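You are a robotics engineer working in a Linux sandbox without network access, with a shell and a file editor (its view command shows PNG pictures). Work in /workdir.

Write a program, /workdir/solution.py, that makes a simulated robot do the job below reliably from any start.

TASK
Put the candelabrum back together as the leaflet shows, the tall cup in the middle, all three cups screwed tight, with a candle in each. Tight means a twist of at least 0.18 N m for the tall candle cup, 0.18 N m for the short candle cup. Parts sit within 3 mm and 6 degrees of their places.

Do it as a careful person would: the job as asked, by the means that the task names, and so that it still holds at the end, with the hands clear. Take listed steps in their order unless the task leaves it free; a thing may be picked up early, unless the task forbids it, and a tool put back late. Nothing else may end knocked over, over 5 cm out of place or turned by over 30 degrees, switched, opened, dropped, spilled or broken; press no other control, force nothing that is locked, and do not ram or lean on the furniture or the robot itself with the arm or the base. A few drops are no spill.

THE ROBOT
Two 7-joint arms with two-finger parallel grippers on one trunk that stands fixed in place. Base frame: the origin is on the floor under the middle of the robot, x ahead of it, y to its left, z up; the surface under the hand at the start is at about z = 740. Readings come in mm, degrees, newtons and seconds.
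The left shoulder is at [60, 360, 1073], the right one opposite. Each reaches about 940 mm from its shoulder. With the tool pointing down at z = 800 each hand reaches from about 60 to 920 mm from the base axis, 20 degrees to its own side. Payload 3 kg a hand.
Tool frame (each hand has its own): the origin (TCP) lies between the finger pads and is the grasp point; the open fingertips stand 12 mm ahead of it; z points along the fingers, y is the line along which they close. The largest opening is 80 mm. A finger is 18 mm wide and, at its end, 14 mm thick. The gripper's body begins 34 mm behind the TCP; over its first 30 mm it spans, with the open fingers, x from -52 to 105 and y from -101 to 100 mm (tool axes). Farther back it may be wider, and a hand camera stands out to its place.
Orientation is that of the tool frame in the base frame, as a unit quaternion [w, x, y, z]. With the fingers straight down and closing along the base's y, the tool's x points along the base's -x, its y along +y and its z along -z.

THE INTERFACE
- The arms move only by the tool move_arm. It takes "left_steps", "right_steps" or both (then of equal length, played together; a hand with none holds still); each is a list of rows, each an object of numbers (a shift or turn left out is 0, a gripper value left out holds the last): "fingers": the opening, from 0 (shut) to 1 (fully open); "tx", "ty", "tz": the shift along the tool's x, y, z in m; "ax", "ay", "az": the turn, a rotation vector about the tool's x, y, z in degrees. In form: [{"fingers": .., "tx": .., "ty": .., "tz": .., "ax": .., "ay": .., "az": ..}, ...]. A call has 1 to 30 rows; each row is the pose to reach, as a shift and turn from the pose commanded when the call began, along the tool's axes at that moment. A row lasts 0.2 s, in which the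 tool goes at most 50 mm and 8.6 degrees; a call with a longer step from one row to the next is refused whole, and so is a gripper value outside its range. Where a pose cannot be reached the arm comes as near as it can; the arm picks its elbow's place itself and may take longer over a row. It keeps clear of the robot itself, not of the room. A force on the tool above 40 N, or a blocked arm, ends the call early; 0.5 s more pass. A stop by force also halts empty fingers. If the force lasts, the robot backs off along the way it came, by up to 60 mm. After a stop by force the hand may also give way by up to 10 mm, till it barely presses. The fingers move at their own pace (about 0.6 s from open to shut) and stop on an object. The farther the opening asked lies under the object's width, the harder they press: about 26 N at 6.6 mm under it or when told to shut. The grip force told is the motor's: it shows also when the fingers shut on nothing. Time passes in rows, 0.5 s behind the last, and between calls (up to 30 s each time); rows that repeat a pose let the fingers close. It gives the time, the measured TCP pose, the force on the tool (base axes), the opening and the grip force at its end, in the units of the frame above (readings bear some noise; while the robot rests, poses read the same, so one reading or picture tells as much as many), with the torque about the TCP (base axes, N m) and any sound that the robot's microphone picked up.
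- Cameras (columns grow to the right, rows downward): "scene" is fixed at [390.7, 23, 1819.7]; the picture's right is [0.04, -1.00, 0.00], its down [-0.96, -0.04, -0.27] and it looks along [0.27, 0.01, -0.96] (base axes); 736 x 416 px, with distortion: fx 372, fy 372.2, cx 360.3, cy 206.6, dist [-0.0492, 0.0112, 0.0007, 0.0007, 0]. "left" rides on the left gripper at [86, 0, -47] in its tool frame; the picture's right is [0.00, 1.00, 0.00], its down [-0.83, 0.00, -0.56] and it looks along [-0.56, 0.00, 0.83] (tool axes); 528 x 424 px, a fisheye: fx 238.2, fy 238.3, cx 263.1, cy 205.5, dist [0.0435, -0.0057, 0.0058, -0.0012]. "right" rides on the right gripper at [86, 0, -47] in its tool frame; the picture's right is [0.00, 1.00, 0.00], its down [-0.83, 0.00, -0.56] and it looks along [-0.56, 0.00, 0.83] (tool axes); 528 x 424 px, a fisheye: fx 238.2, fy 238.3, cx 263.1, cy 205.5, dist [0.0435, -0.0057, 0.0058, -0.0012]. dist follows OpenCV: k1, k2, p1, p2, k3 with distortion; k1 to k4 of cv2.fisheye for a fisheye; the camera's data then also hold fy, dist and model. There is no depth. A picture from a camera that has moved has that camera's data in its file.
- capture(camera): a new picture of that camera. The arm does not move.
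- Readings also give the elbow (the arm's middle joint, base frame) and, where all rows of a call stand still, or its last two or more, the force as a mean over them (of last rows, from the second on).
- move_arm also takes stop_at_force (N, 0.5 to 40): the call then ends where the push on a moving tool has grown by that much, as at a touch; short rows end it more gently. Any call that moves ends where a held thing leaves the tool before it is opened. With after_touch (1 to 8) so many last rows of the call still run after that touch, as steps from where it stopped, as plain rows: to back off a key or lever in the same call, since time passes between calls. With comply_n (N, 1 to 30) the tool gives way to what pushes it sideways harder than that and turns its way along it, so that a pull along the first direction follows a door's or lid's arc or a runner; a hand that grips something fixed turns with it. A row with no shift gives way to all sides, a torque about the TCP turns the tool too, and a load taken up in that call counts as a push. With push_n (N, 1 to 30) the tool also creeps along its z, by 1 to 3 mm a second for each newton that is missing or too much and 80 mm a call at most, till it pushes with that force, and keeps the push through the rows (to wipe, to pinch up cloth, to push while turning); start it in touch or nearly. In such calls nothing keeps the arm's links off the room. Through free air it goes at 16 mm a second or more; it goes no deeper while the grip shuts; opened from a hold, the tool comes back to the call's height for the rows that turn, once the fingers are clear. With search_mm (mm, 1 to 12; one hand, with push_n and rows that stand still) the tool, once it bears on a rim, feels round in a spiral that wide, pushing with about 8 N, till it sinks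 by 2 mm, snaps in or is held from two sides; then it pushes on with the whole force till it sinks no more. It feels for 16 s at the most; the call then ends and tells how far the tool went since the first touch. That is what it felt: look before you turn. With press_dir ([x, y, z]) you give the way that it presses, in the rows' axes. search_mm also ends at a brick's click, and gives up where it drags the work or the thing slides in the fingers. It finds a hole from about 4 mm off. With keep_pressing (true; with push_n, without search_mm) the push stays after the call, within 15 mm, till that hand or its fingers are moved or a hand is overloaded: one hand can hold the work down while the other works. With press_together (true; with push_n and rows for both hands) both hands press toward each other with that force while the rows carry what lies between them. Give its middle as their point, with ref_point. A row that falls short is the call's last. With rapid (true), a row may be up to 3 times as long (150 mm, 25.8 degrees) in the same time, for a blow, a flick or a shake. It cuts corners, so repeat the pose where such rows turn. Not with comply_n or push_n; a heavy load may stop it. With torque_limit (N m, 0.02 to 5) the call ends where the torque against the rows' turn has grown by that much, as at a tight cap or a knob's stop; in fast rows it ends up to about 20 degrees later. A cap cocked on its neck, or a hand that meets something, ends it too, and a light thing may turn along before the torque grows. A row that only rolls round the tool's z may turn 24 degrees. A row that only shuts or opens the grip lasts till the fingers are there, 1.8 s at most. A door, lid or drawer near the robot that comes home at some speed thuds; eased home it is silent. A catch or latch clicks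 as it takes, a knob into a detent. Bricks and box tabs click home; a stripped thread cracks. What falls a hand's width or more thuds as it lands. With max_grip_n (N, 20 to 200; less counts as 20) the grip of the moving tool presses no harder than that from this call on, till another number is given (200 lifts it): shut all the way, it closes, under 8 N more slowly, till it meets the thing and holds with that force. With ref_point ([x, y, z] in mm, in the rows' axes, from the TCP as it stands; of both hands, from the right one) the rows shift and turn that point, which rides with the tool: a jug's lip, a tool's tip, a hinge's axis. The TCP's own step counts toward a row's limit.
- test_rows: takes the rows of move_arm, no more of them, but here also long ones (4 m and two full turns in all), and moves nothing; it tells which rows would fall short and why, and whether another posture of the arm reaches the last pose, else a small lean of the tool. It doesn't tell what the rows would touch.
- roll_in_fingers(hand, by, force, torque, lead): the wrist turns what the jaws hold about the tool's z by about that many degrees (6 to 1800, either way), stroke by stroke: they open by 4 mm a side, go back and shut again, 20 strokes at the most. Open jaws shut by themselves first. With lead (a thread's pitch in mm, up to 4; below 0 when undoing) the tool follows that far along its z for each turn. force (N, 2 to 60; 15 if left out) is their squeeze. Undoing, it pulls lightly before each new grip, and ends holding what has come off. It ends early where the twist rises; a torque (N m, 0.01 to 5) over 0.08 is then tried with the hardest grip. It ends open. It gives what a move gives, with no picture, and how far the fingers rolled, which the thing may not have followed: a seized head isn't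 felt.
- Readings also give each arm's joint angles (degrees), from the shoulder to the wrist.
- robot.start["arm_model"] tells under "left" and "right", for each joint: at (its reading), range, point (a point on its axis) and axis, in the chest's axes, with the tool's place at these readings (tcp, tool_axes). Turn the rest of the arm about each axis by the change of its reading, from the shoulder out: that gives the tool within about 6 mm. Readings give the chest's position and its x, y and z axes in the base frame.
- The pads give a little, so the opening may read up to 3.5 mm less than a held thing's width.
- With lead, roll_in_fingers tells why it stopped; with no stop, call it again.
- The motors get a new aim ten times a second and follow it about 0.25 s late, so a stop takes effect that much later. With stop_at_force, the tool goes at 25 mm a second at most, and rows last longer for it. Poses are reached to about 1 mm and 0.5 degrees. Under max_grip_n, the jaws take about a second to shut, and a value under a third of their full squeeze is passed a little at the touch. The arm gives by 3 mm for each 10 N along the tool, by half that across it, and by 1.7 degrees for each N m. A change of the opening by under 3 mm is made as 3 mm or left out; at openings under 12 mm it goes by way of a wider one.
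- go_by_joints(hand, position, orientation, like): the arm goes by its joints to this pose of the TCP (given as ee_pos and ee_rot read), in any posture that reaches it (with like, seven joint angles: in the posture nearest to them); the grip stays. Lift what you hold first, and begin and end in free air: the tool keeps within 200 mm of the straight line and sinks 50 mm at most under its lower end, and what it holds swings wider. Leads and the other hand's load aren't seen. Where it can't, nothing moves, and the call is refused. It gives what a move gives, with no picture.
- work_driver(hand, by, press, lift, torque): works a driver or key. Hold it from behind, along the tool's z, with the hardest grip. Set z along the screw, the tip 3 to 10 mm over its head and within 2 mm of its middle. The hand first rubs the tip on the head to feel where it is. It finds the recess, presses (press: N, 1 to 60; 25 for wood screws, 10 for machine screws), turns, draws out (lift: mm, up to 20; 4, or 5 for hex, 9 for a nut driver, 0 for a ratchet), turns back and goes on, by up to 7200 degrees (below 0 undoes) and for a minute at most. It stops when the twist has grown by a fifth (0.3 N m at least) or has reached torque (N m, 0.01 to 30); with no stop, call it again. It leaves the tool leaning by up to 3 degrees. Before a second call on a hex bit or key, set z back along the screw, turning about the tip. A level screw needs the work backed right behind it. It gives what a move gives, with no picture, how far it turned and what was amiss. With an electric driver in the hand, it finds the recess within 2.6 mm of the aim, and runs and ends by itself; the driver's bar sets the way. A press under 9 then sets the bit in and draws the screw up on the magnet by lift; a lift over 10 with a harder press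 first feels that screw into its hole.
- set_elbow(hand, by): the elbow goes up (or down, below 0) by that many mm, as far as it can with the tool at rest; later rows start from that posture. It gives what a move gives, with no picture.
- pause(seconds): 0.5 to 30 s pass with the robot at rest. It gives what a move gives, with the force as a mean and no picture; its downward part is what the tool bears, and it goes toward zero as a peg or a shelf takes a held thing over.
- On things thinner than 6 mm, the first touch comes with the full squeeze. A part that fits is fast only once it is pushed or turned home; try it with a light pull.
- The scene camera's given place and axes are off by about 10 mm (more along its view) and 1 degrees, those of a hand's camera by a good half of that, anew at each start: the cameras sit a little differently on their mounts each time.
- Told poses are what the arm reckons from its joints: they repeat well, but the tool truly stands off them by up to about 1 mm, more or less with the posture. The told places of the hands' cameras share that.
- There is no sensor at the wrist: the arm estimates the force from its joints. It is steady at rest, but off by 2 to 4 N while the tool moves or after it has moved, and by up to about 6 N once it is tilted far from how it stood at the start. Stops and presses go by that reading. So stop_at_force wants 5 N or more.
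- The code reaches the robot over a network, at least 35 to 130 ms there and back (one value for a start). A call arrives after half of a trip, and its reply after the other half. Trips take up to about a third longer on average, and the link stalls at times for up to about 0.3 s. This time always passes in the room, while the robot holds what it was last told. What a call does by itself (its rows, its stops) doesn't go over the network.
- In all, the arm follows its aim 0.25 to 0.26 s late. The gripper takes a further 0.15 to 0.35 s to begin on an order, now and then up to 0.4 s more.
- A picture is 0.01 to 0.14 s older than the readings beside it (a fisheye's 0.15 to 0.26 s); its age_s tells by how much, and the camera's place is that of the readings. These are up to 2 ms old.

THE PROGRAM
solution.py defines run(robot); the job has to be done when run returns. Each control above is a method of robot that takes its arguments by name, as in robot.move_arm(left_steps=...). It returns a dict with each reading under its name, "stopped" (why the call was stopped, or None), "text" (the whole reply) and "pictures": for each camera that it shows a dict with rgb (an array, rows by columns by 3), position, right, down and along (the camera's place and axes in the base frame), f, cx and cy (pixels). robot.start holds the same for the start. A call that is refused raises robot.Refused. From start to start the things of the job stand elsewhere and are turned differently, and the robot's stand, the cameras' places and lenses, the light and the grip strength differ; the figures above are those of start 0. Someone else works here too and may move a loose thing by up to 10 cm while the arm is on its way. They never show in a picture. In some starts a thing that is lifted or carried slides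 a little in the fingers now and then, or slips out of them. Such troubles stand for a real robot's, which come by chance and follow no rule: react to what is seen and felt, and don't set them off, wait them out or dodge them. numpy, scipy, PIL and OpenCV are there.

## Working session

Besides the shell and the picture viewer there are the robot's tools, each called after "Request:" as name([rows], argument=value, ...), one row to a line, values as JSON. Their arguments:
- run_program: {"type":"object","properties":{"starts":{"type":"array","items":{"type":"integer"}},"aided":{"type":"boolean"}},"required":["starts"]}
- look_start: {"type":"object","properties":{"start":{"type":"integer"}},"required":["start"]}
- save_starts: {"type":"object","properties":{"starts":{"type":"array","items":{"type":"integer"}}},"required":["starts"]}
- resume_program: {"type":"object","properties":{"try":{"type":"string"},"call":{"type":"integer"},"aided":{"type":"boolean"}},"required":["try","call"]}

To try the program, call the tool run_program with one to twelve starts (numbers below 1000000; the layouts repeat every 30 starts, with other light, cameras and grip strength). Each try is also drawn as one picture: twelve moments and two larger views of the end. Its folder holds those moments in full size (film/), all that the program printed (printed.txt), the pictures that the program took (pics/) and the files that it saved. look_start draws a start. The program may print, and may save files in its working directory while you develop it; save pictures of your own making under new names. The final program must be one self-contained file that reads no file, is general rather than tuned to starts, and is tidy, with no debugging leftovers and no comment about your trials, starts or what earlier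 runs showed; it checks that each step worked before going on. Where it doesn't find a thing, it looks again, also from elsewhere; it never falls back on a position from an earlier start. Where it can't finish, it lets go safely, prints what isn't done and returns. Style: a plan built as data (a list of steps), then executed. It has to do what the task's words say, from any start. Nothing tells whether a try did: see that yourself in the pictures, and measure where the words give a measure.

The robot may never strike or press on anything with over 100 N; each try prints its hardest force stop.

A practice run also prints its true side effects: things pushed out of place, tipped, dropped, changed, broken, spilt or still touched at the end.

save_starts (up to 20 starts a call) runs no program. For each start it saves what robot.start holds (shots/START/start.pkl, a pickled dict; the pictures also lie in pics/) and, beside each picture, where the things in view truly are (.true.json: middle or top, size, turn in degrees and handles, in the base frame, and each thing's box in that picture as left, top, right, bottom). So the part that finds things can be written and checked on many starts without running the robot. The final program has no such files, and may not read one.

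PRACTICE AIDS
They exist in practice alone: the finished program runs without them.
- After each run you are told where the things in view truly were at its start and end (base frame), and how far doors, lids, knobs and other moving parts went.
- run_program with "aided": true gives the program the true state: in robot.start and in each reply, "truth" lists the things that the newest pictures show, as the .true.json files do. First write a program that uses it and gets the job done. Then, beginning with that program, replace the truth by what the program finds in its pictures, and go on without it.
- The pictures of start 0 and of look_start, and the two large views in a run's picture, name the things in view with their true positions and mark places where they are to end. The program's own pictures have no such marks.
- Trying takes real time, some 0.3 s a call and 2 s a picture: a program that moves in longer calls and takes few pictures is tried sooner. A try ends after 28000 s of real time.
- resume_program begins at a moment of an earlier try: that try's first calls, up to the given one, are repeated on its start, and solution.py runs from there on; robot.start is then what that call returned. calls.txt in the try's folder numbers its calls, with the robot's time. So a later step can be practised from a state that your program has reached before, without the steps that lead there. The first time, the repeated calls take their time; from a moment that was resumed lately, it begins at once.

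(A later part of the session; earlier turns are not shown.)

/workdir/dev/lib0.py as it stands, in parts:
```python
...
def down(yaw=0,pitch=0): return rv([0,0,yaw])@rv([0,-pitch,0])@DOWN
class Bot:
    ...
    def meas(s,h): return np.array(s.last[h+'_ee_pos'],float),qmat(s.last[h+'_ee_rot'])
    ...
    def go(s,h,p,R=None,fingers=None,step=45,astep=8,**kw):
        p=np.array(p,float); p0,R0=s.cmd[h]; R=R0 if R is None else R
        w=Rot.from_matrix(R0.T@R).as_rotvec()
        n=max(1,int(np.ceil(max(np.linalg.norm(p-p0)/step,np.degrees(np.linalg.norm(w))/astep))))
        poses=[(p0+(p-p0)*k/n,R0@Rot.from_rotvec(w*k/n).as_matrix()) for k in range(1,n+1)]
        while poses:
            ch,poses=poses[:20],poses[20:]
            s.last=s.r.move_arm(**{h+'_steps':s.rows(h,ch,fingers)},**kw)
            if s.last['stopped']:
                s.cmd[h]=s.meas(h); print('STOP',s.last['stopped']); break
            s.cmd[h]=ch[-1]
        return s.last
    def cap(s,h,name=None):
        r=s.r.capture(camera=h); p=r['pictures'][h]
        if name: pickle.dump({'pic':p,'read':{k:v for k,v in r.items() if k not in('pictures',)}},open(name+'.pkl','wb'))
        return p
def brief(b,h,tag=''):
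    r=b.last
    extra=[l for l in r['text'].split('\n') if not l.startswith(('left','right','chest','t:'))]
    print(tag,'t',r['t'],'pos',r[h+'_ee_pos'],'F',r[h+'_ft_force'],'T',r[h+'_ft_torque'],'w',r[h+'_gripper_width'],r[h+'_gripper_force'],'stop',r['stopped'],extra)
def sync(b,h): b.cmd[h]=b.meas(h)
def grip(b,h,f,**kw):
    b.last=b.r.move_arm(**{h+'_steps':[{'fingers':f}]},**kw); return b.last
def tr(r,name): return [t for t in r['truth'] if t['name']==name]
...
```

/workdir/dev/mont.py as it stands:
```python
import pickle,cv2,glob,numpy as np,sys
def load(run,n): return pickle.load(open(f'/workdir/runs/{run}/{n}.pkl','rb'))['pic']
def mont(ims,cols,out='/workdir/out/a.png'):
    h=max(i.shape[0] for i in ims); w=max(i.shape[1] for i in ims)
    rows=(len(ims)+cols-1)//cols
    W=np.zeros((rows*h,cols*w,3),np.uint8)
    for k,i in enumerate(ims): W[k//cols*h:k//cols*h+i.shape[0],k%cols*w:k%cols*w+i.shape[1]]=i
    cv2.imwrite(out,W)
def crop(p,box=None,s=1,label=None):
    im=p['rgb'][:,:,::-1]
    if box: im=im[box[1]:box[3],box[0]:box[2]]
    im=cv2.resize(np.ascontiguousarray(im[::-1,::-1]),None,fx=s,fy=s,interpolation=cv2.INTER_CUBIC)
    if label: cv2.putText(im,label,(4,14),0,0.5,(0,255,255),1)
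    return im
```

Request:
run_program(starts=[0], aided=true)

```text
start 0: the program ran to its end; ended at 136 s after 106 calls; force stops 1, the hardest at 40 N; side effects: none; picture: runs/005_start0/film.png
truly, at the start (base frame, mm): marble base middle [529.0, 154.0, 829.0], turned -101.0 degrees; bell foot middle [536.0, 308.0, 750.0], turned -102.0 degrees; fluted stem middle [433.0, 300.0, 760.0], turned 19.0 degrees; ruby glass ball middle [597.0, 389.0, 754.0], turned 13.0 degrees; beaded collar middle [797.0, 141.0, 745.0], turned 75.0 degrees; cross arm middle [769.0, 448.0, 753.0], turned 54.0 degrees; spool neck middle [657.0, 98.0, 749.0], turned 124.0 degrees; drip pan middle [641.0, 26.0, 745.0], turned -176.0 degrees; dinner candle middle [642.0, -32.0, 773.0], turned -163.0 degrees; drip pan middle [807.0, 51.0, 745.0], turned 31.0 degrees; dinner candle middle [592.0, -122.0, 773.0], turned -100.0 degrees; drip pan middle [558.0, -25.0, 745.0], turned -67.0 degrees; dinner candle middle [889.0, -207.0, 773.0], turned -148.0 degrees; tall candle cup middle [700.0, 219.0, 755.0], turned -158.0 degrees; short candle cup middle [733.0, 61.0, 758.0], turned -122.0 degrees; short candle cup middle [623.0, -181.0, 758.0], turned -133.0 degrees
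truly, at the end (base frame, mm): marble base middle [529.0, 154.0, 829.0], turned -101.0 degrees; bell foot middle [529.0, 154.0, 785.0], turned -13.0 degrees; fluted stem middle [529.0, 154.0, 815.0], turned 108.0 degrees; ruby glass ball middle [540.0, 467.0, 754.0], turned 14.0 degrees; beaded collar middle [528.0, 154.0, 840.0], turned 76.0 degrees; cross arm middle [528.0, 154.0, 858.0], turned 11.0 degrees; spool neck middle [529.0, 154.0, 866.0], turned 148.0 degrees; drip pan middle [641.0, 26.0, 745.0], turned -176.0 degrees; dinner candle middle [642.0, -32.0, 773.0], turned -163.0 degrees; drip pan middle [807.0, 51.0, 745.0], turned 31.0 degrees; dinner candle middle [592.0, -122.0, 773.0], turned -100.0 degrees; drip pan middle [558.0, -25.0, 745.0], turned -67.0 degrees; dinner candle middle [889.0, -207.0, 773.0], turned -148.0 degrees; tall candle cup middle [700.0, 219.0, 755.0], turned -158.0 degrees; short candle cup middle [733.0, 61.0, 758.0], turned -122.0 degrees; short candle cup middle [623.0, -181.0, 758.0], turned -133.0 degrees
8 26.7 stop None ['stops so far: 1, the hardest at 40 N']
above t 113.2 pos [528.6, 153.8, 936.7] F [0.6, -1.3, -1.4] T [0.13, 0.04, 0.21] w 29.8 26.1 stop None ['stops so far: 1, the hardest at 40 N']
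insert t 114.9 pos [528.9, 153.8, 919.9] F [0.9, -1.1, -1.3] T [0.17, 0.14, 0.17] w 29.8 26.3 stop None ['stops so far: 1, the hardest at 40 N']
deep t 116.7 pos [529.3, 153.5, 890.6] F [0.4, -0.2, -1.2] T [0.05, -0.07, 0.13] w 29.8 26.3 stop None ['stops so far: 1, the hardest at 40 N']
open t 117.9 pos [529.4, 153.5, 890.9] F [-0.3, -0.4, 1.0] T [0.02, -0.06, 0.06] w 49.8 0.0 stop None ['stops so far: 1, the hardest at 40 N']
up t 119.1 pos [528.6, 154.3, 1000.0] F [1.6, -0.6, 1.0] T [-0.02, 0.09, -0.01] w 49.8 0.0 stop None ['stops so far: 1, the hardest at 40 N']
[('marble base', [529.0, 154.0, 829.0], 0, [740.0, 919.0]), ('cross arm', [529.0, 154.0, 858.0], 0, [845.0, 872.0])]
spool neck down t 124.0 pos [657.6, 97.2, 757.2] F [0.4, -0.8, 0.8] T [0.0, 0.1, 0.16] w 40.8 0.0 stop None ['stops so far: 1, the hardest at 40 N']
grip t 125.1 pos [657.9, 97.1, 757.8] F [0.2, -0.7, 1.7] T [-0.01, 0.12, 0.09] w 19.7 26.0 stop None ['stops so far: 1, the hardest at 40 N']
above t 130.2 pos [529.0, 153.9, 940.2] F [0.7, -1.0, 1.2] T [0.09, 0.06, 0.08] w 19.7 26.1 stop None ['stops so far: 1, the hardest at 40 N']
insert t 132.0 pos [529.2, 154.1, 923.9] F [0.1, 0.6, 0.8] T [0.07, -0.05, 0.11] w 19.7 25.9 stop None ['stops so far: 1, the hardest at 40 N']
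STOP stopped in row 2 (left hand): the force on the tool changed by as much as was asked; the commanded pose now lies on the row's line, as far along as the tool got
deep t 133.1 pos [529.3, 153.9, 920.6] F [2.2, -0.9, 0.2] T [0.06, 0.15, 0.12] w 19.7 26.1 stop stopped in row 2 (left hand): the force on the tool changed by as much as was asked; the commanded pose now lies on the row's line, as far along as the tool got ['stops so far: 1, the hardest at 40 N', "stopped in row 2 (left hand): the force on the tool changed by as much as was asked; the commanded pose now lies on the row's line, as far along as the tool got"]
open t 134.5 pos [529.3, 153.9, 920.7] F [1.1, -0.6, 1.0] T [0.06, 0.18, 0.1] w 40.6 0.0 stop None ['stops so far: 1, the hardest at 40 N']
up t 135.5 pos [529.0, 153.5, 1000.7] F [-0.7, -0.1, 0.2] T [-0.06, -0.05, 0.02] w 40.6 0.1 stop None ['stops so far: 1, the hardest at 40 N']
[('marble base', [529.0, 154.0, 829.0], 0, [740.0, 919.0]), ('spool neck', [529.0, 154.0, 866.0], 0, [857.0, 875.0])]
```

```bash
cd /workdir; cut -c1-330 runs/005_start0/printed.txt | head -48; python3 - <<'E'
import sys; sys.path.insert(0,'dev')
from mont import *
r='005_start0'
mont([crop(load(r,n+'_'+k),(164,140,364,360),1.3,n+k) for k in('held','over','in') for n in 'foot stem ball collar arm neck'.split()],6,'out/b.png')
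E
```

```text
bell foot down t 8.6 pos [535.3, 308.4, 753.8] F [0.6, 0.8, 0.2] T [-0.09, 0.02, 0.05] w 76.0 0.1 stop None []
grip t 10.3 pos [535.2, 308.5, 753.6] F [0.4, 0.8, -0.1] T [-0.09, 0.02, 0.07] w 54.6 26.2 stop None []
above t 16.9 pos [528.5, 154.6, 936.6] F [-0.7, -0.3, 0.6] T [-0.01, -0.16, -0.04] w 54.6 26.3 stop None []
insert t 18.6 pos [528.1, 154.3, 919.9] F [0.2, -0.5, -0.2] T [0.06, 0.06, 0.09] w 54.6 26.4 stop None []
STOP stopped in row 2 (left hand): the force on the tool changed by as much as was asked; the commanded pose now lies on the row's line, as far along as the tool got
deep t 19.7 pos [528.5, 154.1, 916.5] F [0.4, 0.5, -1.0] T [-0.02, 0.08, 0.16] w 54.6 25.9 stop stopped in row 2 (left hand): the force on the tool changed by as much as was asked; the commanded pose now lies on the row's line, as far along as the tool got ["stopped in row 2 (left hand): the force on the tool changed by as much 
open t 20.9 pos [528.2, 154.0, 917.6] F [0.3, 0.6, -0.2] T [-0.08, 0.1, 0.05] w 75.5 0.2 stop None ['heard: thud']
up t 21.9 pos [529.1, 154.7, 1000.3] F [0.0, -0.9, 0.9] T [0.09, 0.07, 0.1] w 75.5 0.1 stop None []
[('marble base', [529.0, 154.0, 829.0], 0, [740.0, 919.0]), ('bell foot', [529.0, 154.0, 785.0], 0, [775.0, 795.0])]
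fluted stem down t 28.4 pos [432.8, 300.1, 778.6] F [-0.7, 0.5, 1.2] T [-0.03, -0.07, 0.05] w 46.6 0.0 stop None []
grip t 29.6 pos [432.7, 300.3, 778.2] F [-1.4, 0.7, 1.6] T [-0.01, -0.12, 0.07] w 26.2 25.6 stop None []
above t 35.8 pos [529.2, 153.9, 961.4] F [0.0, -0.8, 1.0] T [0.07, -0.1, 0.08] w 26.2 26.1 stop None []
STOP stopped in row 4 (left hand): the force on the tool changed by as much as was asked; the commanded pose now lies on the row's line, as far along as the tool got
insert t 37.2 pos [529.3, 153.8, 956.8] F [0.5, 1.8, -0.4] T [-0.13, 0.1, 0.19] w 26.2 26.3 stop stopped in row 4 (left hand): the force on the tool changed by as much as was asked; the commanded pose now lies on the row's line, as far along as the tool got ["stopped in row 4 (left hand): the force on the tool changed by as much
search t 41.2 pos [528.2, 152.8, 941.2] F [0.0, 0.5, 0.2] T [0.0, 0.05, -0.02] w 26.2 26.0 stop stopped in row 3 (left hand): it sank and bears again, or is held from two sides; the commanded pose is now the measured one ['the left tool went since the first touch: [-1.4, -1.0, -15.5]', 'stopped in row 3 (left hand): it sank and 
deep t 43.8 pos [527.9, 153.5, 891.1] F [-3.7, 2.5, 1.8] T [0.17, -0.02, 0.16] w 26.2 25.6 stop None []
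open t 45.4 pos [527.8, 153.5, 890.9] F [0.7, -1.2, 0.5] T [0.21, 0.03, 0.13] w 47.4 0.0 stop None []
up t 46.6 pos [528.1, 153.2, 1001.0] F [0.5, -0.6, 0.8] T [0.11, 0.01, 0.04] w 47.4 0.1 stop None []
[('marble base', [529.0, 154.0, 829.0], 0, [740.0, 919.0]), ('fluted stem', [528.0, 154.0, 815.0], 0, [795.0, 835.0])]
ruby glass ball down t 52.1 pos [597.6, 388.8, 759.0] F [0.8, -1.1, 0.8] T [0.11, 0.08, 0.13] w 56.3 0.0 stop None []
grip t 53.6 pos [597.5, 388.8, 758.7] F [0.6, -1.1, 0.6] T [0.1, 0.03, 0.12] w 0.0 19.2 stop None []
above t 59.1 pos [529.2, 154.1, 942.5] F [0.7, -0.6, 1.8] T [0.11, 0.17, 0.22] w 0.0 18.5 stop None []
STOP stopped in row 6 (left hand): the force on the tool changed by as much as was asked; the commanded pose now lies on the row's line, as far along as the tool got
insert t 61.1 pos [529.0, 154.0, 930.8] F [0.3, -1.2, 0.6] T [0.1, 0.05, 0.17] w 0.0 19.4 stop stopped in row 6 (left hand): the force on the tool changed by as much as was asked; the commanded pose now lies on the row's line, as far along as the tool got ["stopped in row 6 (left hand): the force on the tool changed by as much a
search t 71.1 pos [532.9, 152.0, 930.5] F [0.6, -0.4, 1.1] T [0.04, 0.01, 0.08] w 9.9 0.1 stop stopped in row 3 (left hand): the force on the tool passed its limit at 40 N (the readings are from after the stop); the commanded pose is now the measured one ['the left tool went since the first touch: [4.1, -2.1, -0.2]', 'stops so f
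STOP stopped in row 1 (left hand): the force on the tool changed by as much as was asked; the commanded pose now lies on the row's line, as far along as the tool got
deep t 71.8 pos [533.0, 151.9, 930.7] F [0.2, -0.9, 0.1] T [0.11, 0.1, 0.13] w 0.0 0.0 stop stopped in row 1 (left hand): the force on the tool changed by as much as was asked; the commanded pose now lies on the row's line, as far along as the tool got ['stops so far: 1, the hardest at 40 N', "stopped in row 1 (left hand): the f
open t 73.5 pos [533.0, 152.0, 930.7] F [0.3, -0.5, 0.0] T [0.05, 0.12, 0.13] w 56.0 0.1 stop None ['stops so far: 1, the hardest at 40 N']
up t 74.4 pos [533.5, 152.5, 1000.4] F [0.8, 0.2, -1.0] T [0.01, 0.04, 0.01] w 56.0 0.0 stop None ['stops so far: 1, the hardest at 40 N']
[('marble base', [529.0, 154.0, 829.0], 0, [740.0, 919.0]), ('ruby glass ball', [540.0, 467.0, 754.0], 0, [740.0, 768.0])]
beaded collar down t 80.2 pos [797.5, 140.9, 753.8] F [0.2, -0.4, 0.2] T [0.05, 0.1, 0.11] w 56.0 0.1 stop None ['stops so far: 1, the hardest at 40 N']
grip t 82.0 pos [797.4, 140.9, 753.5] F [0.0, -0.5, 0.3] T [0.05, 0.11, 0.08] w 34.7 25.8 stop None ['stops so far: 1, the hardest at 40 N']
above t 87.6 pos [529.9, 154.5, 936.8] F [0.7, -0.1, 0.1] T [-0.01, 0.04, 0.12] w 34.7 26.1 stop None ['stops so far: 1, the hardest at 40 N']
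STOP stopped in row 4 (left hand): the force on the tool changed by as much as was asked; the commanded pose now lies on the row's line, as far along as the tool got
insert t 89.0 pos [529.3, 154.3, 931.2] F [0.8, -1.0, -0.1] T [0.16, 0.06, 0.04] w 34.7 25.9 stop stopped in row 4 (left hand): the force on the tool changed by as much as was asked; the commanded pose now lies on the row's line, as far along as the tool got ['stops so far: 1, the hardest at 40 N', "stopped in row 4 (left hand):
search t 96.0 pos [528.7, 154.3, 884.3] F [0.7, 0.4, 2.2] T [-0.09, 0.14, 0.08] w 34.7 25.7 stop stopped in row 3 (left hand): it sank and bears again, or is held from two sides; the commanded pose is now the measured one ['the left tool went since the first touch: [-0.7, -0.1, -32.7]', 'stops so far: 1, the hardest at 40 N', 's
deep t 97.0 pos [528.8, 154.1, 890.8] F [0.5, -0.7, 0.1] T [0.03, 0.05, -0.09] w 34.7 26.6 stop None ['stops so far: 1, the hardest at 40 N']
open t 98.2 pos [528.8, 154.1, 890.9] F [0.5, -0.6, 0.6] T [0.01, 0.04, -0.08] w 55.7 0.0 stop None ['stops so far: 1, the hardest at 40 N']
up t 99.4 pos [528.2, 154.3, 999.4] F [-0.5, -0.3, -1.3] T [0.02, -0.05, 0.05] w 55.7 0.1 stop None ['stops so far: 1, the hardest at 40 N']
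[('marble base', [529.0, 154.0, 829.0], 0, [740.0, 919.0]), ('beaded collar', [528.0, 154.0, 840.0], 0, [835.0, 845.0])]
cross arm down t 105.3 pos [769.4, 447.5, 754.2] F [0.9, -1.0, 1.2] T [0.14, 0.18, 0.0] w 49.8 0.0 stop None ['stops so far: 1, the hardest at 40 N']
grip t 107.0 pos [769.7, 447.5, 753.9] F [0.9, -1.3, 0.6] T [0.17, 0.15, 0.04] w 29.8 26.7 stop None ['stops so far: 1, the hardest at 40 N']
above t 113.2 pos [528.6, 153.8, 936.7] F [0.6, -1.3, -1.4] T [0.13, 0.04, 0.21] w 29.8 26.1 stop None ['stops so far: 1, the hardest at 40 N']
insert t 114.9 pos [528.9, 153.8, 919.9] F [0.9, -1.1, -1.3] T [0.17, 0.14, 0.17] w 29.8 26.3 stop None ['stops so far: 1, the hardest at 40 N']
deep t 116.7 pos [529.3, 153.5, 890.6] F [0.4, -0.2, -1.2] T [0.05, -0.07, 0.13] w 29.8 26.3 stop None ['stops so far: 1, the hardest at 40 N']
open t 117.9 pos [529.4, 153.5, 890.9] F [-0.3, -0.4, 1.0] T [0.02, -0.06, 0.06] w 49.8 0.0 stop None ['stops so far: 1, the hardest at 40 N']
up t 119.1 pos [528.6, 154.3, 1000.0] F [1.6, -0.6, 1.0] T [-0.02, 0.09, -0.01] w 49.8 0.0 stop None ['stops so far: 1, the hardest at 40 N']
[('marble base', [529.0, 154.0, 829.0], 0, [740.0, 919.0]), ('cross arm', [529.0, 154.0, 858.0], 0, [845.0, 872.0])]
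```

View /workdir/out/b.png

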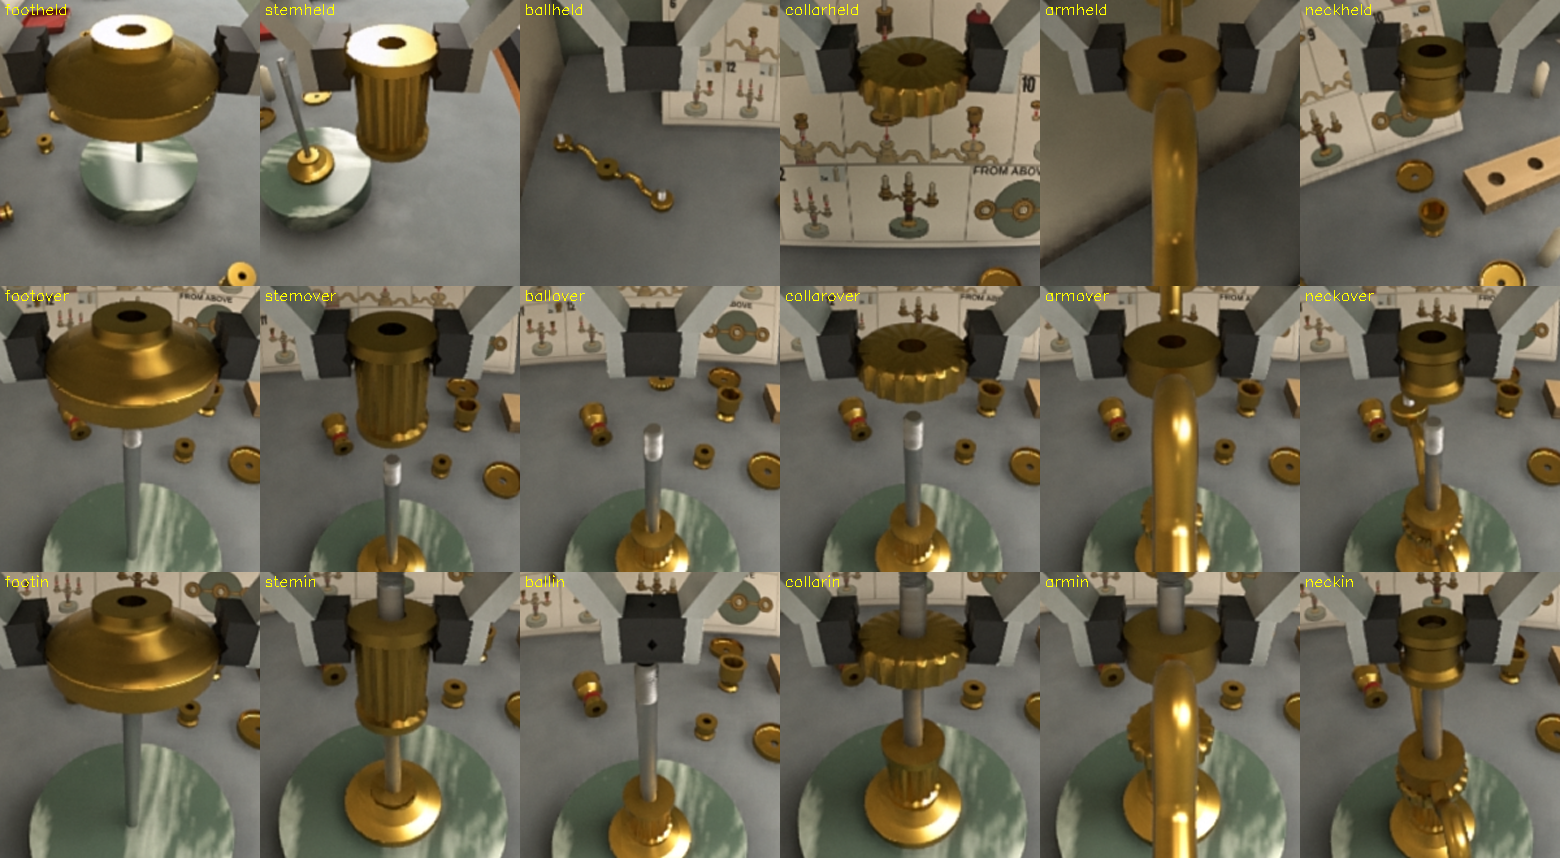

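```bash
cd /workdir; python3 - <<'E'
s=open('dev/lib0.py').read()
s=s.replace("extra=[l for l in r['text'].split('\\n') if not l.startswith(('left','right','chest','t:'))]","extra=[l[:150] for l in r['text'].split('\\n') if not l.startswith(('left','right','chest','t:','stops so'))]").replace(",'stop',r['stopped'],extra",",extra").replace("print('STOP',s.last['stopped']); ","")
s+='''
def where(b,h,name,near):
    r=b.r.capture(camera=h)
    c=tr(r,name)
    if not c: c=tr(b.r.capture(camera='scene'),name)
    return min(c,key=lambda t:np.hypot(*(np.array(t['centre'][:2])-near)))
def fine(b,h,p):
    b.go(h,p); e=np.array(p)-b.meas(h)[0]; b.go(h,b.cmd[h][0]+e)
def pick(b,h,name,xy,zg,w,yaw,zs=1000):
    p=b.cmd[h][0]; xy=np.array(xy,float)
    b.go(h,[p[0],p[1],max(zs,p[2])]); b.go(h,[*xy,zs],down(yaw),fingers=min(1,(w+20)/80))
    while True:
        b.go(h,[*xy,zg+45]); t=where(b,h,name,xy); n=np.array(t['centre'][:2])
        if np.hypot(*(n-xy))<2: break
        print('moved',n); xy=n
    b.go(h,[*xy,zg],step=15); grip(b,h,0); brief(b,h,'grip '+name)
    b.go(h,[*xy,zs]); sync(b,h)
def search(b,h,n=6,mm=3):
    b.last=b.r.move_arm(**{h+'_steps':[{}]*3},push_n=n,search_mm=mm); sync(b,h); brief(b,h,'search')
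def thread(b,h,name,xy,ztop,bottom,zend,w,yaw,zs=1000):
    b.go(h,[*xy,zs],down(yaw))
    fine(b,h,[*xy,ztop+bottom+4])
    for k in range(4):
        p=b.cmd[h][0]
        b.go(h,[p[0],p[1],zend],step=4,stop_at_force=6); brief(b,h,'insert')
        if not b.last['stopped'] or b.meas(h)[0][2]<zend+4: break
        search(b,h)
        if b.meas(h)[0][2]<zend+4: break
def release(b,h,name,w,zs=1000):
    grip(b,h,min(1,(w+16)/80)); brief(b,h,'open')
    p=b.cmd[h][0]
    b.go(h,[p[0],p[1],p[2]+40]); r=b.r.capture(camera=h)
    print([ (t['name'],t['centre'],t['yaw'],t['tilt'],t['foot_top_z']) for t in r['truth'] if t['name'] in(name,'marble base','cross arm')])
    b.go(h,[p[0],p[1],zs]); sync(b,h)
'''
open('dev/lib0.py','w').write(s)
E
cat dev/lib0.py > solution.py; cat >> solution.py <<'E'
def run(robot):
    b=Bot(robot); h='left'
    b.go('right',[450,-450,1080])
    base=np.array([529,154.])
    for name,xy,zg,w,yaw,zend in [('bell foot',(536,308),753.5,56,-90,888),('fluted stem',(433,300),778,27,-90,888),('ruby glass ball',(597,389),758,36,0,888),('beaded collar',(797,141),753.5,36,0,888),('cross arm',(769,448),753.5,30,54,884),('spool neck',(657,98),757,21,-25,900),('drip pan',(641,26),753.5,48,90,915)]:
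        pick(b,h,name,xy,zg,w,yaw)
        thread(b,h,name,base,919,zg-740,zend,w,0 if name!='cross arm' else -60)
        release(b,h,name,w)
    b.cap(h,'stack')
    # tall cup
    t=where(b,h,'tall candle cup',np.array([700,219])); print(t)
    b.go(h,[700,219,1000],down(0),fingers=0.6); b.go(h,[700,219,850]); b.cap(h,'tall')
E
```

```text
(no output)
```

Request:
run_program(starts=[0], aided=true)

```text
start 0: the program ran to its end; ended at 192 s after 122 calls; force stops 0; side effects: none; picture: runs/006_start0/film.png
truly, at the start (base frame, mm): marble base middle [529.0, 154.0, 829.0], turned -101.0 degrees; bell foot middle [536.0, 308.0, 750.0], turned -102.0 degrees; fluted stem middle [433.0, 300.0, 760.0], turned 19.0 degrees; ruby glass ball middle [597.0, 389.0, 754.0], turned 13.0 degrees; beaded collar middle [797.0, 141.0, 745.0], turned 75.0 degrees; cross arm middle [769.0, 448.0, 753.0], turned 54.0 degrees; spool neck middle [657.0, 98.0, 749.0], turned 124.0 degrees; drip pan middle [641.0, 26.0, 745.0], turned -176.0 degrees; dinner candle middle [642.0, -32.0, 773.0], turned -163.0 degrees; drip pan middle [807.0, 51.0, 745.0], turned 31.0 degrees; dinner candle middle [592.0, -122.0, 773.0], turned -100.0 degrees; drip pan middle [558.0, -25.0, 745.0], turned -67.0 degrees; dinner candle middle [889.0, -207.0, 773.0], turned -148.0 degrees; tall candle cup middle [700.0, 219.0, 755.0], turned -158.0 degrees; short candle cup middle [733.0, 61.0, 758.0], turned -122.0 degrees; short candle cup middle [623.0, -181.0, 758.0], turned -133.0 degrees
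truly, at the end (base frame, mm): marble base middle [529.0, 154.0, 829.0], turned -101.0 degrees; bell foot middle [529.0, 154.0, 785.0], turned -13.0 degrees; fluted stem middle [528.0, 154.0, 815.0], turned 109.0 degrees; ruby glass ball middle [529.0, 154.0, 849.0], turned 14.0 degrees; beaded collar middle [529.0, 154.0, 868.0], turned 76.0 degrees; cross arm middle [529.0, 154.0, 886.0], turned -60.0 degrees; spool neck middle [528.0, 154.0, 894.0], turned 148.0 degrees; drip pan middle [528.0, 154.0, 908.0], turned 94.0 degrees; dinner candle middle [642.0, -32.0, 773.0], turned -163.0 degrees; drip pan middle [807.0, 51.0, 745.0], turned 31.0 degrees; dinner candle middle [592.0, -122.0, 773.0], turned -100.0 degrees; drip pan middle [558.0, -25.0, 745.0], turned -67.0 degrees; dinner candle middle [889.0, -207.0, 773.0], turned -148.0 degrees; tall candle cup middle [700.0, 219.0, 755.0], turned -158.0 degrees; short candle cup middle [733.0, 61.0, 758.0], turned -122.0 degrees; short candle cup middle [623.0, -181.0, 758.0], turned -133.0 degrees
: [-0.6, -0.1, -30.5]', 'stopped in row 3 (left hand): it sank and bears again, or is held from two sides; the commanded pose is now the measured one']
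open t 136.4 pos [528.9, 153.2, 887.1] F [0.0, 0.2, 0.4] T [-0.05, 0.04, -0.02] w 45.8 0.0 []
[('marble base', [529.0, 154.0, 829.0], -101.0, 0, [740.0, 919.0]), ('cross arm', [529.0, 154.0, 886.0], -60.0, 0, [873.0, 900.0])]
grip spool neck t 144.5 pos [657.6, 97.8, 757.4] F [0.4, -0.3, 0.7] T [0.02, 0.03, 0.11] w 19.7 25.6 []
insert t 152.8 pos [528.8, 154.4, 920.8] F [1.1, -0.6, 0.2] T [0.08, 0.13, 0.13] w 19.7 26.0 ["stopped in row 7 (left hand): the force on the tool changed by as much as was asked; the commanded pose now lies on the row's line, as far along as th"]
search t 156.8 pos [528.9, 153.7, 901.9] F [1.2, -1.2, -0.7] T [0.17, 0.07, 0.11] w 19.7 26.1 ['the left tool went since the first touch: [0.1, -0.6, -18.9]', 'stopped in row 3 (left hand): it sank and bears again, or is held from two sides; the commanded pose is now the measured one']
open t 158.0 pos [529.0, 153.6, 901.9] F [1.3, -1.1, -0.5] T [0.18, 0.08, 0.1] w 36.6 0.0 []
[('marble base', [529.0, 154.0, 829.0], -101.0, 0, [740.0, 919.0]), ('cross arm', [529.0, 154.0, 886.0], -60.0, 0, [873.0, 900.0]), ('spool neck', [528.0, 154.0, 894.0], 148.0, 0, [885.0, 903.0])]
grip drip pan t 169.6 pos [640.9, 26.1, 754.4] F [0.6, -1.0, 0.1] T [0.04, 0.05, 0.11] w 47.2 26.1 []
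insert t 177.3 pos [529.0, 153.5, 931.6] F [-0.4, -0.2, 0.9] T [0.02, 0.08, 0.09] w 47.2 25.2 ["stopped in row 3 (left hand): the force on the tool changed by as much as was asked; the commanded pose now lies on the row's line, as far along as th"]
search t 185.5 pos [527.5, 153.6, 916.1] F [3.0, -1.5, 1.0] T [0.11, 0.14, 0.03] w 47.2 26.6 ['the left tool went since the first touch: [-1.5, 0.0, -0.9]', 'stopped in row 3 (left hand): it sank and bears again, or is held from two sides; the commanded pose is now the measured one']
open t 186.9 pos [527.5, 153.6, 916.0] F [1.1, -1.2, 0.7] T [0.12, 0.17, 0.04] w 64.2 0.2 []
[('marble base', [529.0, 154.0, 829.0], -101.0, 0, [740.0, 919.0]), ('cross arm', [529.0, 154.0, 886.0], -60.0, 0, [873.0, 900.0]), ('drip pan', [528.0, 154.0, 908.0], 94.0, 0, [903.0, 913.0]), ('drip pan', [807.0, 51.0, 745.0], 31.0, 0, [740.0, 750.0]), ('drip pan', [558.0, -25.0, 745.0], -67.0, 0, [740.0, 750.0])]
{'name': 'tall candle cup', 'centre': [700.0, 219.0, 755.0], 'size': [30.0, 30.0, 45.0], 'yaw': -158.0, 'tilt': 85, 'foot_top_z': [738.0, 772.0]}
```

```bash
cd /workdir; cut -c1-190 runs/006_start0/printed.txt | head -34; tail -3 runs/006_start0/calls.txt; python3 - <<'E'
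import sys; sys.path.insert(0,'dev')
from mont import *
r='006_start0'
mont([crop(load(r,n),None,1.3,n) for n in 'stack tall'.split()],2,'out/b.png')
E
```

```text
grip bell foot t 11.1 pos [535.3, 308.2, 753.5] F [1.3, 0.5, 1.5] T [-0.07, 0.19, 0.16] w 54.6 26.1 []
insert t 18.7 pos [530.2, 154.5, 932.1] F [-0.3, -0.4, 1.9] T [0.05, -0.01, 0.09] w 54.6 25.7 ["stopped in row 3 (left hand): the force on the tool changed by as much as was asked; the comma
search t 22.7 pos [528.2, 154.6, 916.8] F [-0.5, -0.8, 0.8] T [0.13, -0.07, 0.13] w 54.6 25.9 ['the left tool went since the first touch: [-1.6, 0.1, -15.1]', 'stopped in row 3 (left hand): 
insert t 23.8 pos [528.1, 154.6, 916.8] F [-0.6, 0.2, 0.9] T [0.08, 0.02, 0.03] w 54.6 25.8 ["stopped in row 2 (left hand): the force on the tool changed by as much as was asked; the command
search t 28.9 pos [527.6, 153.7, 884.4] F [0.3, 0.0, 0.1] T [0.1, -0.03, 0.05] w 54.6 26.0 ['the left tool went since the first touch: [-0.4, -0.8, -32.6]', 'stopped in row 3 (left hand): it
open t 30.0 pos [527.6, 153.7, 884.4] F [0.1, 0.5, 0.4] T [0.08, -0.05, 0.08] w 71.5 0.0 []
[('marble base', [529.0, 154.0, 829.0], -101.0, 0, [740.0, 919.0]), ('bell foot', [528.0, 154.0, 785.0], -13.0, 0, [775.0, 795.0]), ('cross arm', [769.0, 448.0, 753.0], 54.0, 0, [740.0, 767.
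grip fluted stem t 39.5 pos [432.6, 300.7, 778.6] F [0.9, -0.1, 0.6] T [0.11, 0.06, 0.16] w 26.2 26.4 []
insert t 46.7 pos [529.4, 154.3, 956.7] F [0.6, -0.3, 0.6] T [0.03, 0.03, 0.11] w 26.2 26.1 ["stopped in row 3 (left hand): the force on the tool changed by as much as was asked; the command
search t 55.8 pos [527.0, 154.1, 884.3] F [0.9, -0.7, 1.5] T [0.03, 0.01, 0.0] w 26.2 25.9 ['the left tool went since the first touch: [-1.3, 0.3, -48.9]', 'stopped in row 3 (left hand): it 
open t 56.9 pos [527.0, 154.1, 884.3] F [0.7, -0.5, 1.3] T [0.02, 0.0, -0.01] w 43.4 0.1 []
[('marble base', [529.0, 154.0, 829.0], -101.0, 0, [740.0, 919.0]), ('fluted stem', [528.0, 154.0, 815.0], 109.0, 0, [795.0, 835.0]), ('cross arm', [769.0, 448.0, 753.0], 54.0, 0, [740.0, 76
grip ruby glass ball t 67.2 pos [596.2, 388.9, 757.2] F [0.8, -0.5, 0.6] T [-0.04, 0.1, 0.18] w 34.9 26.1 []
insert t 74.4 pos [528.6, 154.1, 934.9] F [-0.1, -0.7, 0.3] T [0.1, 0.02, 0.16] w 34.9 25.8 ["stopped in row 3 (left hand): the force on the tool changed by as much as was asked; the command
search t 82.3 pos [528.3, 154.0, 884.3] F [1.3, -0.5, 2.1] T [0.08, 0.19, 0.18] w 34.9 25.8 ['the left tool went since the first touch: [-0.4, -0.1, -36.7]', 'stopped in row 3 (left hand): i
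open t 83.5 pos [528.3, 154.0, 884.3] F [1.4, -0.4, 1.9] T [0.07, 0.2, 0.18] w 51.8 0.1 []
[('marble base', [529.0, 154.0, 829.0], -101.0, 0, [740.0, 919.0]), ('ruby glass ball', [529.0, 154.0, 849.0], 14.0, 0, [835.0, 863.0]), ('cross arm', [769.0, 448.0, 753.0], 54.0, 0, [740.0,
grip beaded collar t 94.0 pos [796.2, 140.7, 753.8] F [0.9, -0.8, 0.6] T [0.13, 0.21, 0.16] w 34.7 25.6 []
insert t 100.6 pos [528.6, 153.6, 931.6] F [-0.7, 0.2, 0.1] T [0.08, -0.06, 0.19] w 34.7 26.0 ["stopped in row 3 (left hand): the force on the tool changed by as much as was asked; the comma
search t 106.8 pos [528.1, 154.0, 884.2] F [0.7, -0.3, 0.8] T [0.02, 0.05, 0.19] w 34.7 25.9 ['the left tool went since the first touch: [-0.7, 0.1, -47.3]', 'stopped in row 3 (left hand): i
open t 107.7 pos [528.0, 154.0, 884.2] F [0.6, -0.2, 0.3] T [0.03, 0.06, 0.2] w 51.7 0.1 []
[('marble base', [529.0, 154.0, 829.0], -101.0, 0, [740.0, 919.0]), ('beaded collar', [529.0, 154.0, 868.0], 76.0, 0, [863.0, 873.0]), ('cross arm', [769.0, 448.0, 753.0], 54.0, 0, [740.0, 7
grip cross arm t 117.3 pos [770.3, 447.0, 754.0] F [0.2, -1.1, 1.5] T [0.13, 0.05, 0.11] w 29.8 25.2 []
insert t 125.5 pos [529.8, 153.6, 932.6] F [0.2, -0.5, -1.2] T [0.07, 0.0, 0.15] w 29.8 25.9 ["stopped in row 3 (left hand): the force on the tool changed by as much as was asked; the comman
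search t 128.6 pos [529.0, 153.4, 917.9] F [1.5, -0.1, -1.0] T [-0.03, 0.09, 0.1] w 29.8 25.6 ['the left tool went since the first touch: [-0.3, 0.2, -14.1]', 'stopped in row 3 (left hand): 
insert t 129.6 pos [529.0, 153.3, 917.8] F [1.2, -0.5, 0.0] T [0.06, 0.04, 0.11] w 29.8 25.7 ["stopped in row 2 (left hand): the force on the tool changed by as much as was asked; the comman
search t 135.3 pos [528.8, 153.2, 887.1] F [-0.5, 0.1, -1.6] T [-0.05, -0.06, -0.03] w 29.8 25.7 ['the left tool went since the first touch: [-0.6, -0.1, -30.5]', 'stopped in row 3 (left han
open t 136.4 pos [528.9, 153.2, 887.1] F [0.0, 0.2, 0.4] T [-0.05, 0.04, -0.02] w 45.8 0.0 []
[('marble base', [529.0, 154.0, 829.0], -101.0, 0, [740.0, 919.0]), ('cross arm', [529.0, 154.0, 886.0], -60.0, 0, [873.0, 900.0])]
grip spool neck t 144.5 pos [657.6, 97.8, 757.4] F [0.4, -0.3, 0.7] T [0.02, 0.03, 0.11] w 19.7 25.6 []
insert t 152.8 pos [528.8, 154.4, 920.8] F [1.1, -0.6, 0.2] T [0.08, 0.13, 0.13] w 19.7 26.0 ["stopped in row 7 (left hand): the force on the tool changed by as much as was asked; the comman
search t 156.8 pos [528.9, 153.7, 901.9] F [1.2, -1.2, -0.7] T [0.17, 0.07, 0.11] w 19.7 26.1 ['the left tool went since the first touch: [0.1, -0.6, -18.9]', 'stopped in row 3 (left hand): 
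open t 158.0 pos [529.0, 153.6, 901.9] F [1.3, -1.1, -0.5] T [0.18, 0.08, 0.1] w 36.6 0.0 []
[('marble base', [529.0, 154.0, 829.0], -101.0, 0, [740.0, 919.0]), ('cross arm', [529.0, 154.0, 886.0], -60.0, 0, [873.0, 900.0]), ('spool neck', [528.0, 154.0, 894.0], 148.0, 0, [885.0, 90
120 190.2 s move_arm
121 191.5 s move_arm
122 191.6 s capture
```

View /workdir/out/b.png

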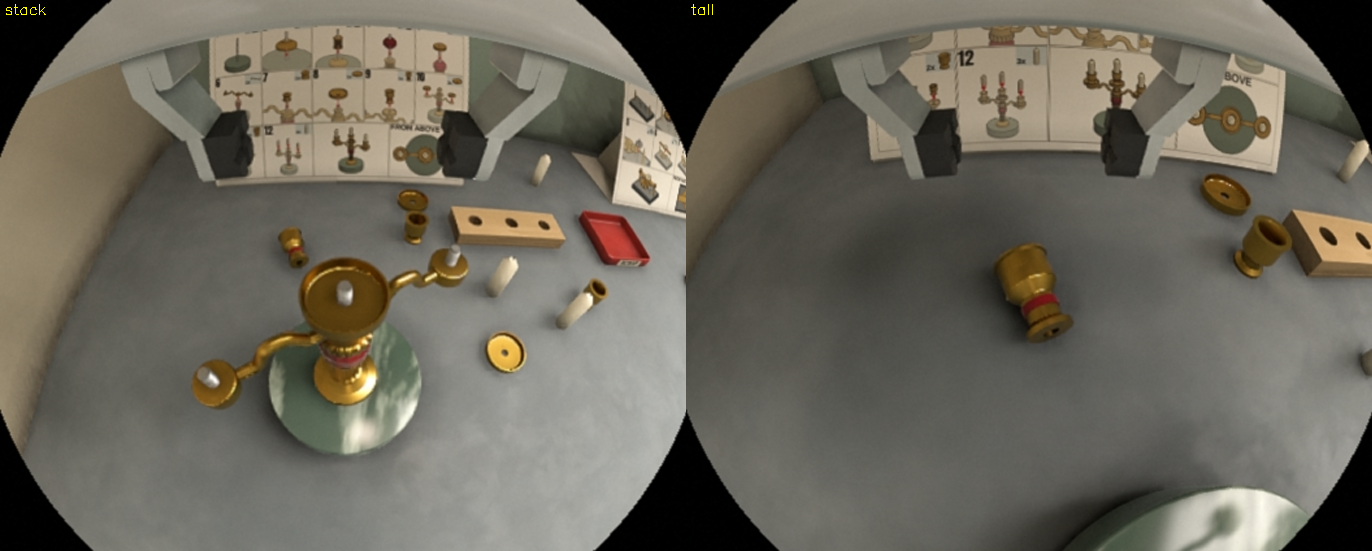

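```bash
cd /workdir; cat dev/lib0.py > solution.py; cat >> solution.py <<'E'
def roll(b,h,**kw):
    b.last=b.r.roll_in_fingers(hand=h,**kw); sync(b,h); brief(b,h,'roll'); print('   ',[l for l in b.last['text'].split('\n') if not l.startswith(('left','right','chest','t:'))], [k for k in b.last if not k.startswith(('left','right','chest'))])
def tell(b,names):
    print([ (t['name'],t['centre'],t['yaw'],t['tilt'],t['foot_top_z']) for t in b.last['truth'] if t['name'] in names])
def run(robot):
    T=time.time()
    b=Bot(robot); h='left'
    base=np.array([528.2,153.8])
    a=np.array([np.cos(np.radians(22)),np.sin(np.radians(22)),0])
    g=np.array([700,219,755.5])+10.5*a
    b.go(h,[700,260,1000]); b.go(h,[700,260,1000],down(-80)); b.go(h,[700,260,1000],down(-158))
    R=down(-158,28); p=g-5*R[:,2]
    b.go(h,p+[0,0,60],R); b.cap(h,'t0'); b.go(h,p,step=15); brief(b,h,'at')
    grip(b,h,0); brief(b,h,'grip')
    b.go(h,[700,260,1000]); b.go(h,[600,400,1000],down(-80,0)); b.go(h,[500,420,950],down(0,-57)); b.cap(h,'t1'); tell(b,['tall candle cup'])
    R=down(0,-57); p=np.array([450,420,773])-5*R[:,2]
    b.go(h,p+[0,0,8]); b.go(h,p-[0,0,4],step=3,stop_at_force=5); brief(b,h,'set')
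    b.cap(h,'t2')
    grip(b,h,0.7); b.go(h,b.cmd[h][0]+[20,0,60]); b.go(h,[450,420,900],down(0)); sync(b,h)
    t=where(b,h,'tall candle cup',np.array([450,420])); print(t)
    pick(b,h,'tall candle cup',t['centre'][:2],779,30,0)
    b.cap(h,'t3')
    b.go(h,[*base,1000],down(0)); fine(b,h,[*base,919+39+4])
    b.go(h,b.cmd[h][0]-[0,0,20],step=3,stop_at_force=6); brief(b,h,'touch'); b.cap(h,'t4')
    search(b,h); b.cap(h,'t5'); tell(b,['tall candle cup'])
    print('real',time.time()-T)
    for k in range(3):
        roll(b,h,by=360,force=15,torque=0.25,lead=1.25); b.cap(h,f'r{k}'); tell(b,['tall candle cup','marble base','cross arm'])
    print('real',time.time()-T)
E
```

```text
(no output)
```

Request:
resume_program(try="006_start0", call=122, aided=true)

```text
start 0: the program ran to its end; ended at 314 s after 39 calls; force stops 0; side effects: none; picture: runs/007_start0/film.png
truly, at the start (base frame, mm): marble base middle [529.0, 154.0, 829.0], turned -101.0 degrees; bell foot middle [536.0, 308.0, 750.0], turned -102.0 degrees; fluted stem middle [433.0, 300.0, 760.0], turned 19.0 degrees; ruby glass ball middle [597.0, 389.0, 754.0], turned 13.0 degrees; beaded collar middle [797.0, 141.0, 745.0], turned 75.0 degrees; cross arm middle [769.0, 448.0, 753.0], turned 54.0 degrees; spool neck middle [657.0, 98.0, 749.0], turned 124.0 degrees; drip pan middle [641.0, 26.0, 745.0], turned -176.0 degrees; dinner candle middle [642.0, -32.0, 773.0], turned -163.0 degrees; drip pan middle [807.0, 51.0, 745.0], turned 31.0 degrees; dinner candle middle [592.0, -122.0, 773.0], turned -100.0 degrees; drip pan middle [558.0, -25.0, 745.0], turned -67.0 degrees; dinner candle middle [889.0, -207.0, 773.0], turned -148.0 degrees; tall candle cup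 middle [700.0, 219.0, 755.0], turned -158.0 degrees; short candle cup middle [733.0, 61.0, 758.0], turned -122.0 degrees; short candle cup middle [623.0, -181.0, 758.0], turned -133.0 degrees
truly, at the end (base frame, mm): marble base middle [529.0, 154.0, 829.0], turned -101.0 degrees; bell foot middle [529.0, 154.0, 785.0], turned -13.0 degrees; fluted stem middle [528.0, 154.0, 815.0], turned 109.0 degrees; ruby glass ball middle [529.0, 154.0, 849.0], turned 14.0 degrees; beaded collar middle [529.0, 154.0, 868.0], turned 76.0 degrees; cross arm middle [529.0, 154.0, 886.0], turned -60.0 degrees; spool neck middle [528.0, 154.0, 894.0], turned 148.0 degrees; drip pan middle [529.0, 154.0, 908.0], turned 94.0 degrees; dinner candle middle [642.0, -32.0, 773.0], turned -163.0 degrees; drip pan middle [807.0, 51.0, 745.0], turned 31.0 degrees; dinner candle middle [592.0, -122.0, 773.0], turned -100.0 degrees; drip pan middle [558.0, -25.0, 745.0], turned -67.0 degrees; dinner candle middle [889.0, -207.0, 773.0], turned -148.0 degrees; tall candle cup middle [529.0, 154.0, 929.0], turned 3.0 degrees; short candle cup middle [733.0, 61.0, 758.0], turned -122.0 degrees; short candle cup middle [623.0, -181.0, 758.0], turned -133.0 degrees
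960.0])]
set t 213.9 pos [453.6, 420.6, 776.0] F [0.2, -2.6, 0.4] T [0.04, 0.08, -0.16] w 29.6 26.1 ["stopped in row 4 (left hand): the force on the tool changed by as much as was asked; the commanded pose now lies on the row's line, as far along as th"]
{'name': 'tall candle cup', 'centre': [450.0, 421.0, 762.0], 'size': [30.0, 30.0, 45.0], 'yaw': 2.0, 'tilt': 0, 'foot_top_z': [740.0, 785.0]}
grip tall candle cup t 225.4 pos [450.2, 421.8, 778.5] F [1.2, -1.2, 0.1] T [0.1, 0.17, 0.11] w 29.8 25.8 []
touch t 232.4 pos [529.0, 153.7, 948.7] F [2.3, -0.3, 1.7] T [-0.09, 0.19, 0.07] w 29.8 26.3 ["stopped in row 7 (left hand): the force on the tool changed by as much as was asked; the commanded pose now lies on the row's line, as far along as th"]
search t 238.1 pos [529.1, 153.6, 948.7] F [0.0, -0.4, 1.1] T [0.0, 0.05, 0.03] w 29.8 25.6 ['the left tool went since the first touch: [0.1, -0.1, 0.0]', 'stopped in row 3 (left hand): it sank and bears again, or is held from two sides; the commanded pose is now the measured one']
[('tall candle cup', [529.0, 154.0, 933.0], 3.0, 0, [911.0, 956.0])]
real 125.93516778945923
roll t 257.8 pos [528.6, 153.8, 947.7] F [0.5, -0.3, -0.7] T [0.03, 0.09, 0.16] w 45.8 0.0 ['fingers rolled: 360.0', 'strokes: 3']
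    ['fingers rolled: 360.0', 'strokes: 3'] ['stopped', 'text', 't', 'fingers rolled', 'strokes', 'truth', 'pictures']
[('marble base', [529.0, 154.0, 829.0], -101.0, 0, [740.0, 919.0]), ('cross arm', [529.0, 154.0, 886.0], -60.0, 0, [873.0, 900.0]), ('tall candle cup', [529.0, 154.0, 932.0], 2.0, 0, [909.0, 954.0])]
roll t 286.0 pos [527.7, 153.9, 946.9] F [0.9, -0.1, -0.6] T [-0.06, 0.1, 0.13] w 45.8 0.1 ['fingers rolled: 360.0', 'strokes: 3']
    ['fingers rolled: 360.0', 'strokes: 3'] ['stopped', 'text', 't', 'fingers rolled', 'strokes', 'truth', 'pictures']
[('marble base', [529.0, 154.0, 829.0], -101.0, 0, [740.0, 919.0]), ('cross arm', [529.0, 154.0, 886.0], -60.0, 0, [873.0, 900.0]), ('tall candle cup', [529.0, 154.0, 931.0], 2.0, 0, [908.0, 953.0])]
roll t 314.1 pos [527.6, 153.9, 946.6] F [1.5, 0.0, 0.1] T [0.0, 0.11, 0.09] w 45.8 0.1 ['fingers rolled: 360.0', 'strokes: 3']
    ['fingers rolled: 360.0', 'strokes: 3'] ['stopped', 'text', 't', 'fingers rolled', 'strokes', 'truth', 'pictures']
[('marble base', [529.0, 154.0, 829.0], -101.0, 0, [740.0, 919.0]), ('cross arm', [529.0, 154.0, 886.0], -60.0, 0, [873.0, 900.0]), ('tall candle cup', [529.0, 154.0, 929.0], 3.0, 0, [907.0, 952.0])]
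real 393.6834454536438
```

```bash
cd /workdir; tail -2 runs/007_start0/calls.txt; head -5 runs/007_start0/printed.txt | cut -c1-200; cat >> dev/lib0.py <<'E'
def roll(b,h,**kw):
    T=time.time()
    b.last=b.r.roll_in_fingers(hand=h,**kw); sync(b,h); brief(b,h,'roll'); print('   real',time.time()-T,b.last['stopped'],b.last[h+'_joint angles'])
def tell(b,names):
    print([ (t['name'],t['centre'],t['yaw'],t['tilt'],t['foot_top_z']) for t in b.last['truth'] if t['name'] in names and t['centre'][2]>800])
E
cat dev/lib0.py > solution.py; cat >> solution.py <<'E'
def run(robot):
    T=time.time()
    b=Bot(robot); h='left'
    base=np.array([528.2,153.8])
    roll(b,h,by=720,force=15,torque=0.25,lead=1.25); b.cap(h,f'r'); tell(b,['tall candle cup','marble base','cross arm'])
    b.go(h,[*base,1050]); b.go(h,[*base,1050],down(0)); b.cap(h,'top'); t=tr(b.r.capture(camera='scene'),'cross arm'); print(t)
    yaw=t[0]['yaw'] if t else -60
    u=np.array([np.cos(np.radians(yaw)),np.sin(np.radians(yaw))])
    s=base+88*u
    b.go(h,[*s,950],down(yaw+180 if abs(yaw)>90 else yaw)); b.cap(h,'stud')
    b.go(h,[*s,1050])
    pick(b,h,'drip pan',(558,-25),753.5,48,0,zs=1050)
    b.cap(h,'pan_held')
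    b.go(h,[*s,1050],down(yaw)); b.go(h,[*s,935]); b.cap(h,'pan_over')
    thread(b,h,'drip pan',s,900,13.5,897,48,yaw,zs=935)
    release(b,h,'drip pan',48,zs=1050)
    pick(b,h,'short candle cup',(733,61),770,30,0,zs=1050)
    b.cap(h,'cup_held')
    b.go(h,[*s,1050],down(yaw)); fine(b,h,[*s,934]); b.cap(h,'cup_over')
    b.go(h,b.cmd[h][0]-[0,0,20],step=3,stop_at_force=6); brief(b,h,'touch')
    search(b,h); b.cap(h,'cup_on'); tell(b,['short candle cup','cross arm'])
    print('real',time.time()-T)
E
```

```text
160 314.1 s roll_in_fingers
161 314.2 s capture
at t 201.5 pos [711.3, 223.4, 760.0] F [2.3, -1.7, 0.2] T [0.0, 0.25, -0.09] w 48.2 0.0 []
grip t 203.2 pos [711.3, 223.7, 759.3] F [1.8, -0.7, 0.2] T [-0.06, 0.11, 0.04] w 29.6 26.1 []
[('tall candle cup', [497.0, 421.0, 937.0], 2.0, 1, [914.0, 960.0])]
set t 213.9 pos [453.6, 420.6, 776.0] F [0.2, -2.6, 0.4] T [0.04, 0.08, -0.16] w 29.6 26.1 ["stopped in row 4 (left hand): the force on the tool changed by as much as was asked; the commanded pose now
{'name': 'tall candle cup', 'centre': [450.0, 421.0, 762.0], 'size': [30.0, 30.0, 45.0], 'yaw': 2.0, 'tilt': 0, 'foot_top_z': [740.0, 785.0]}
```

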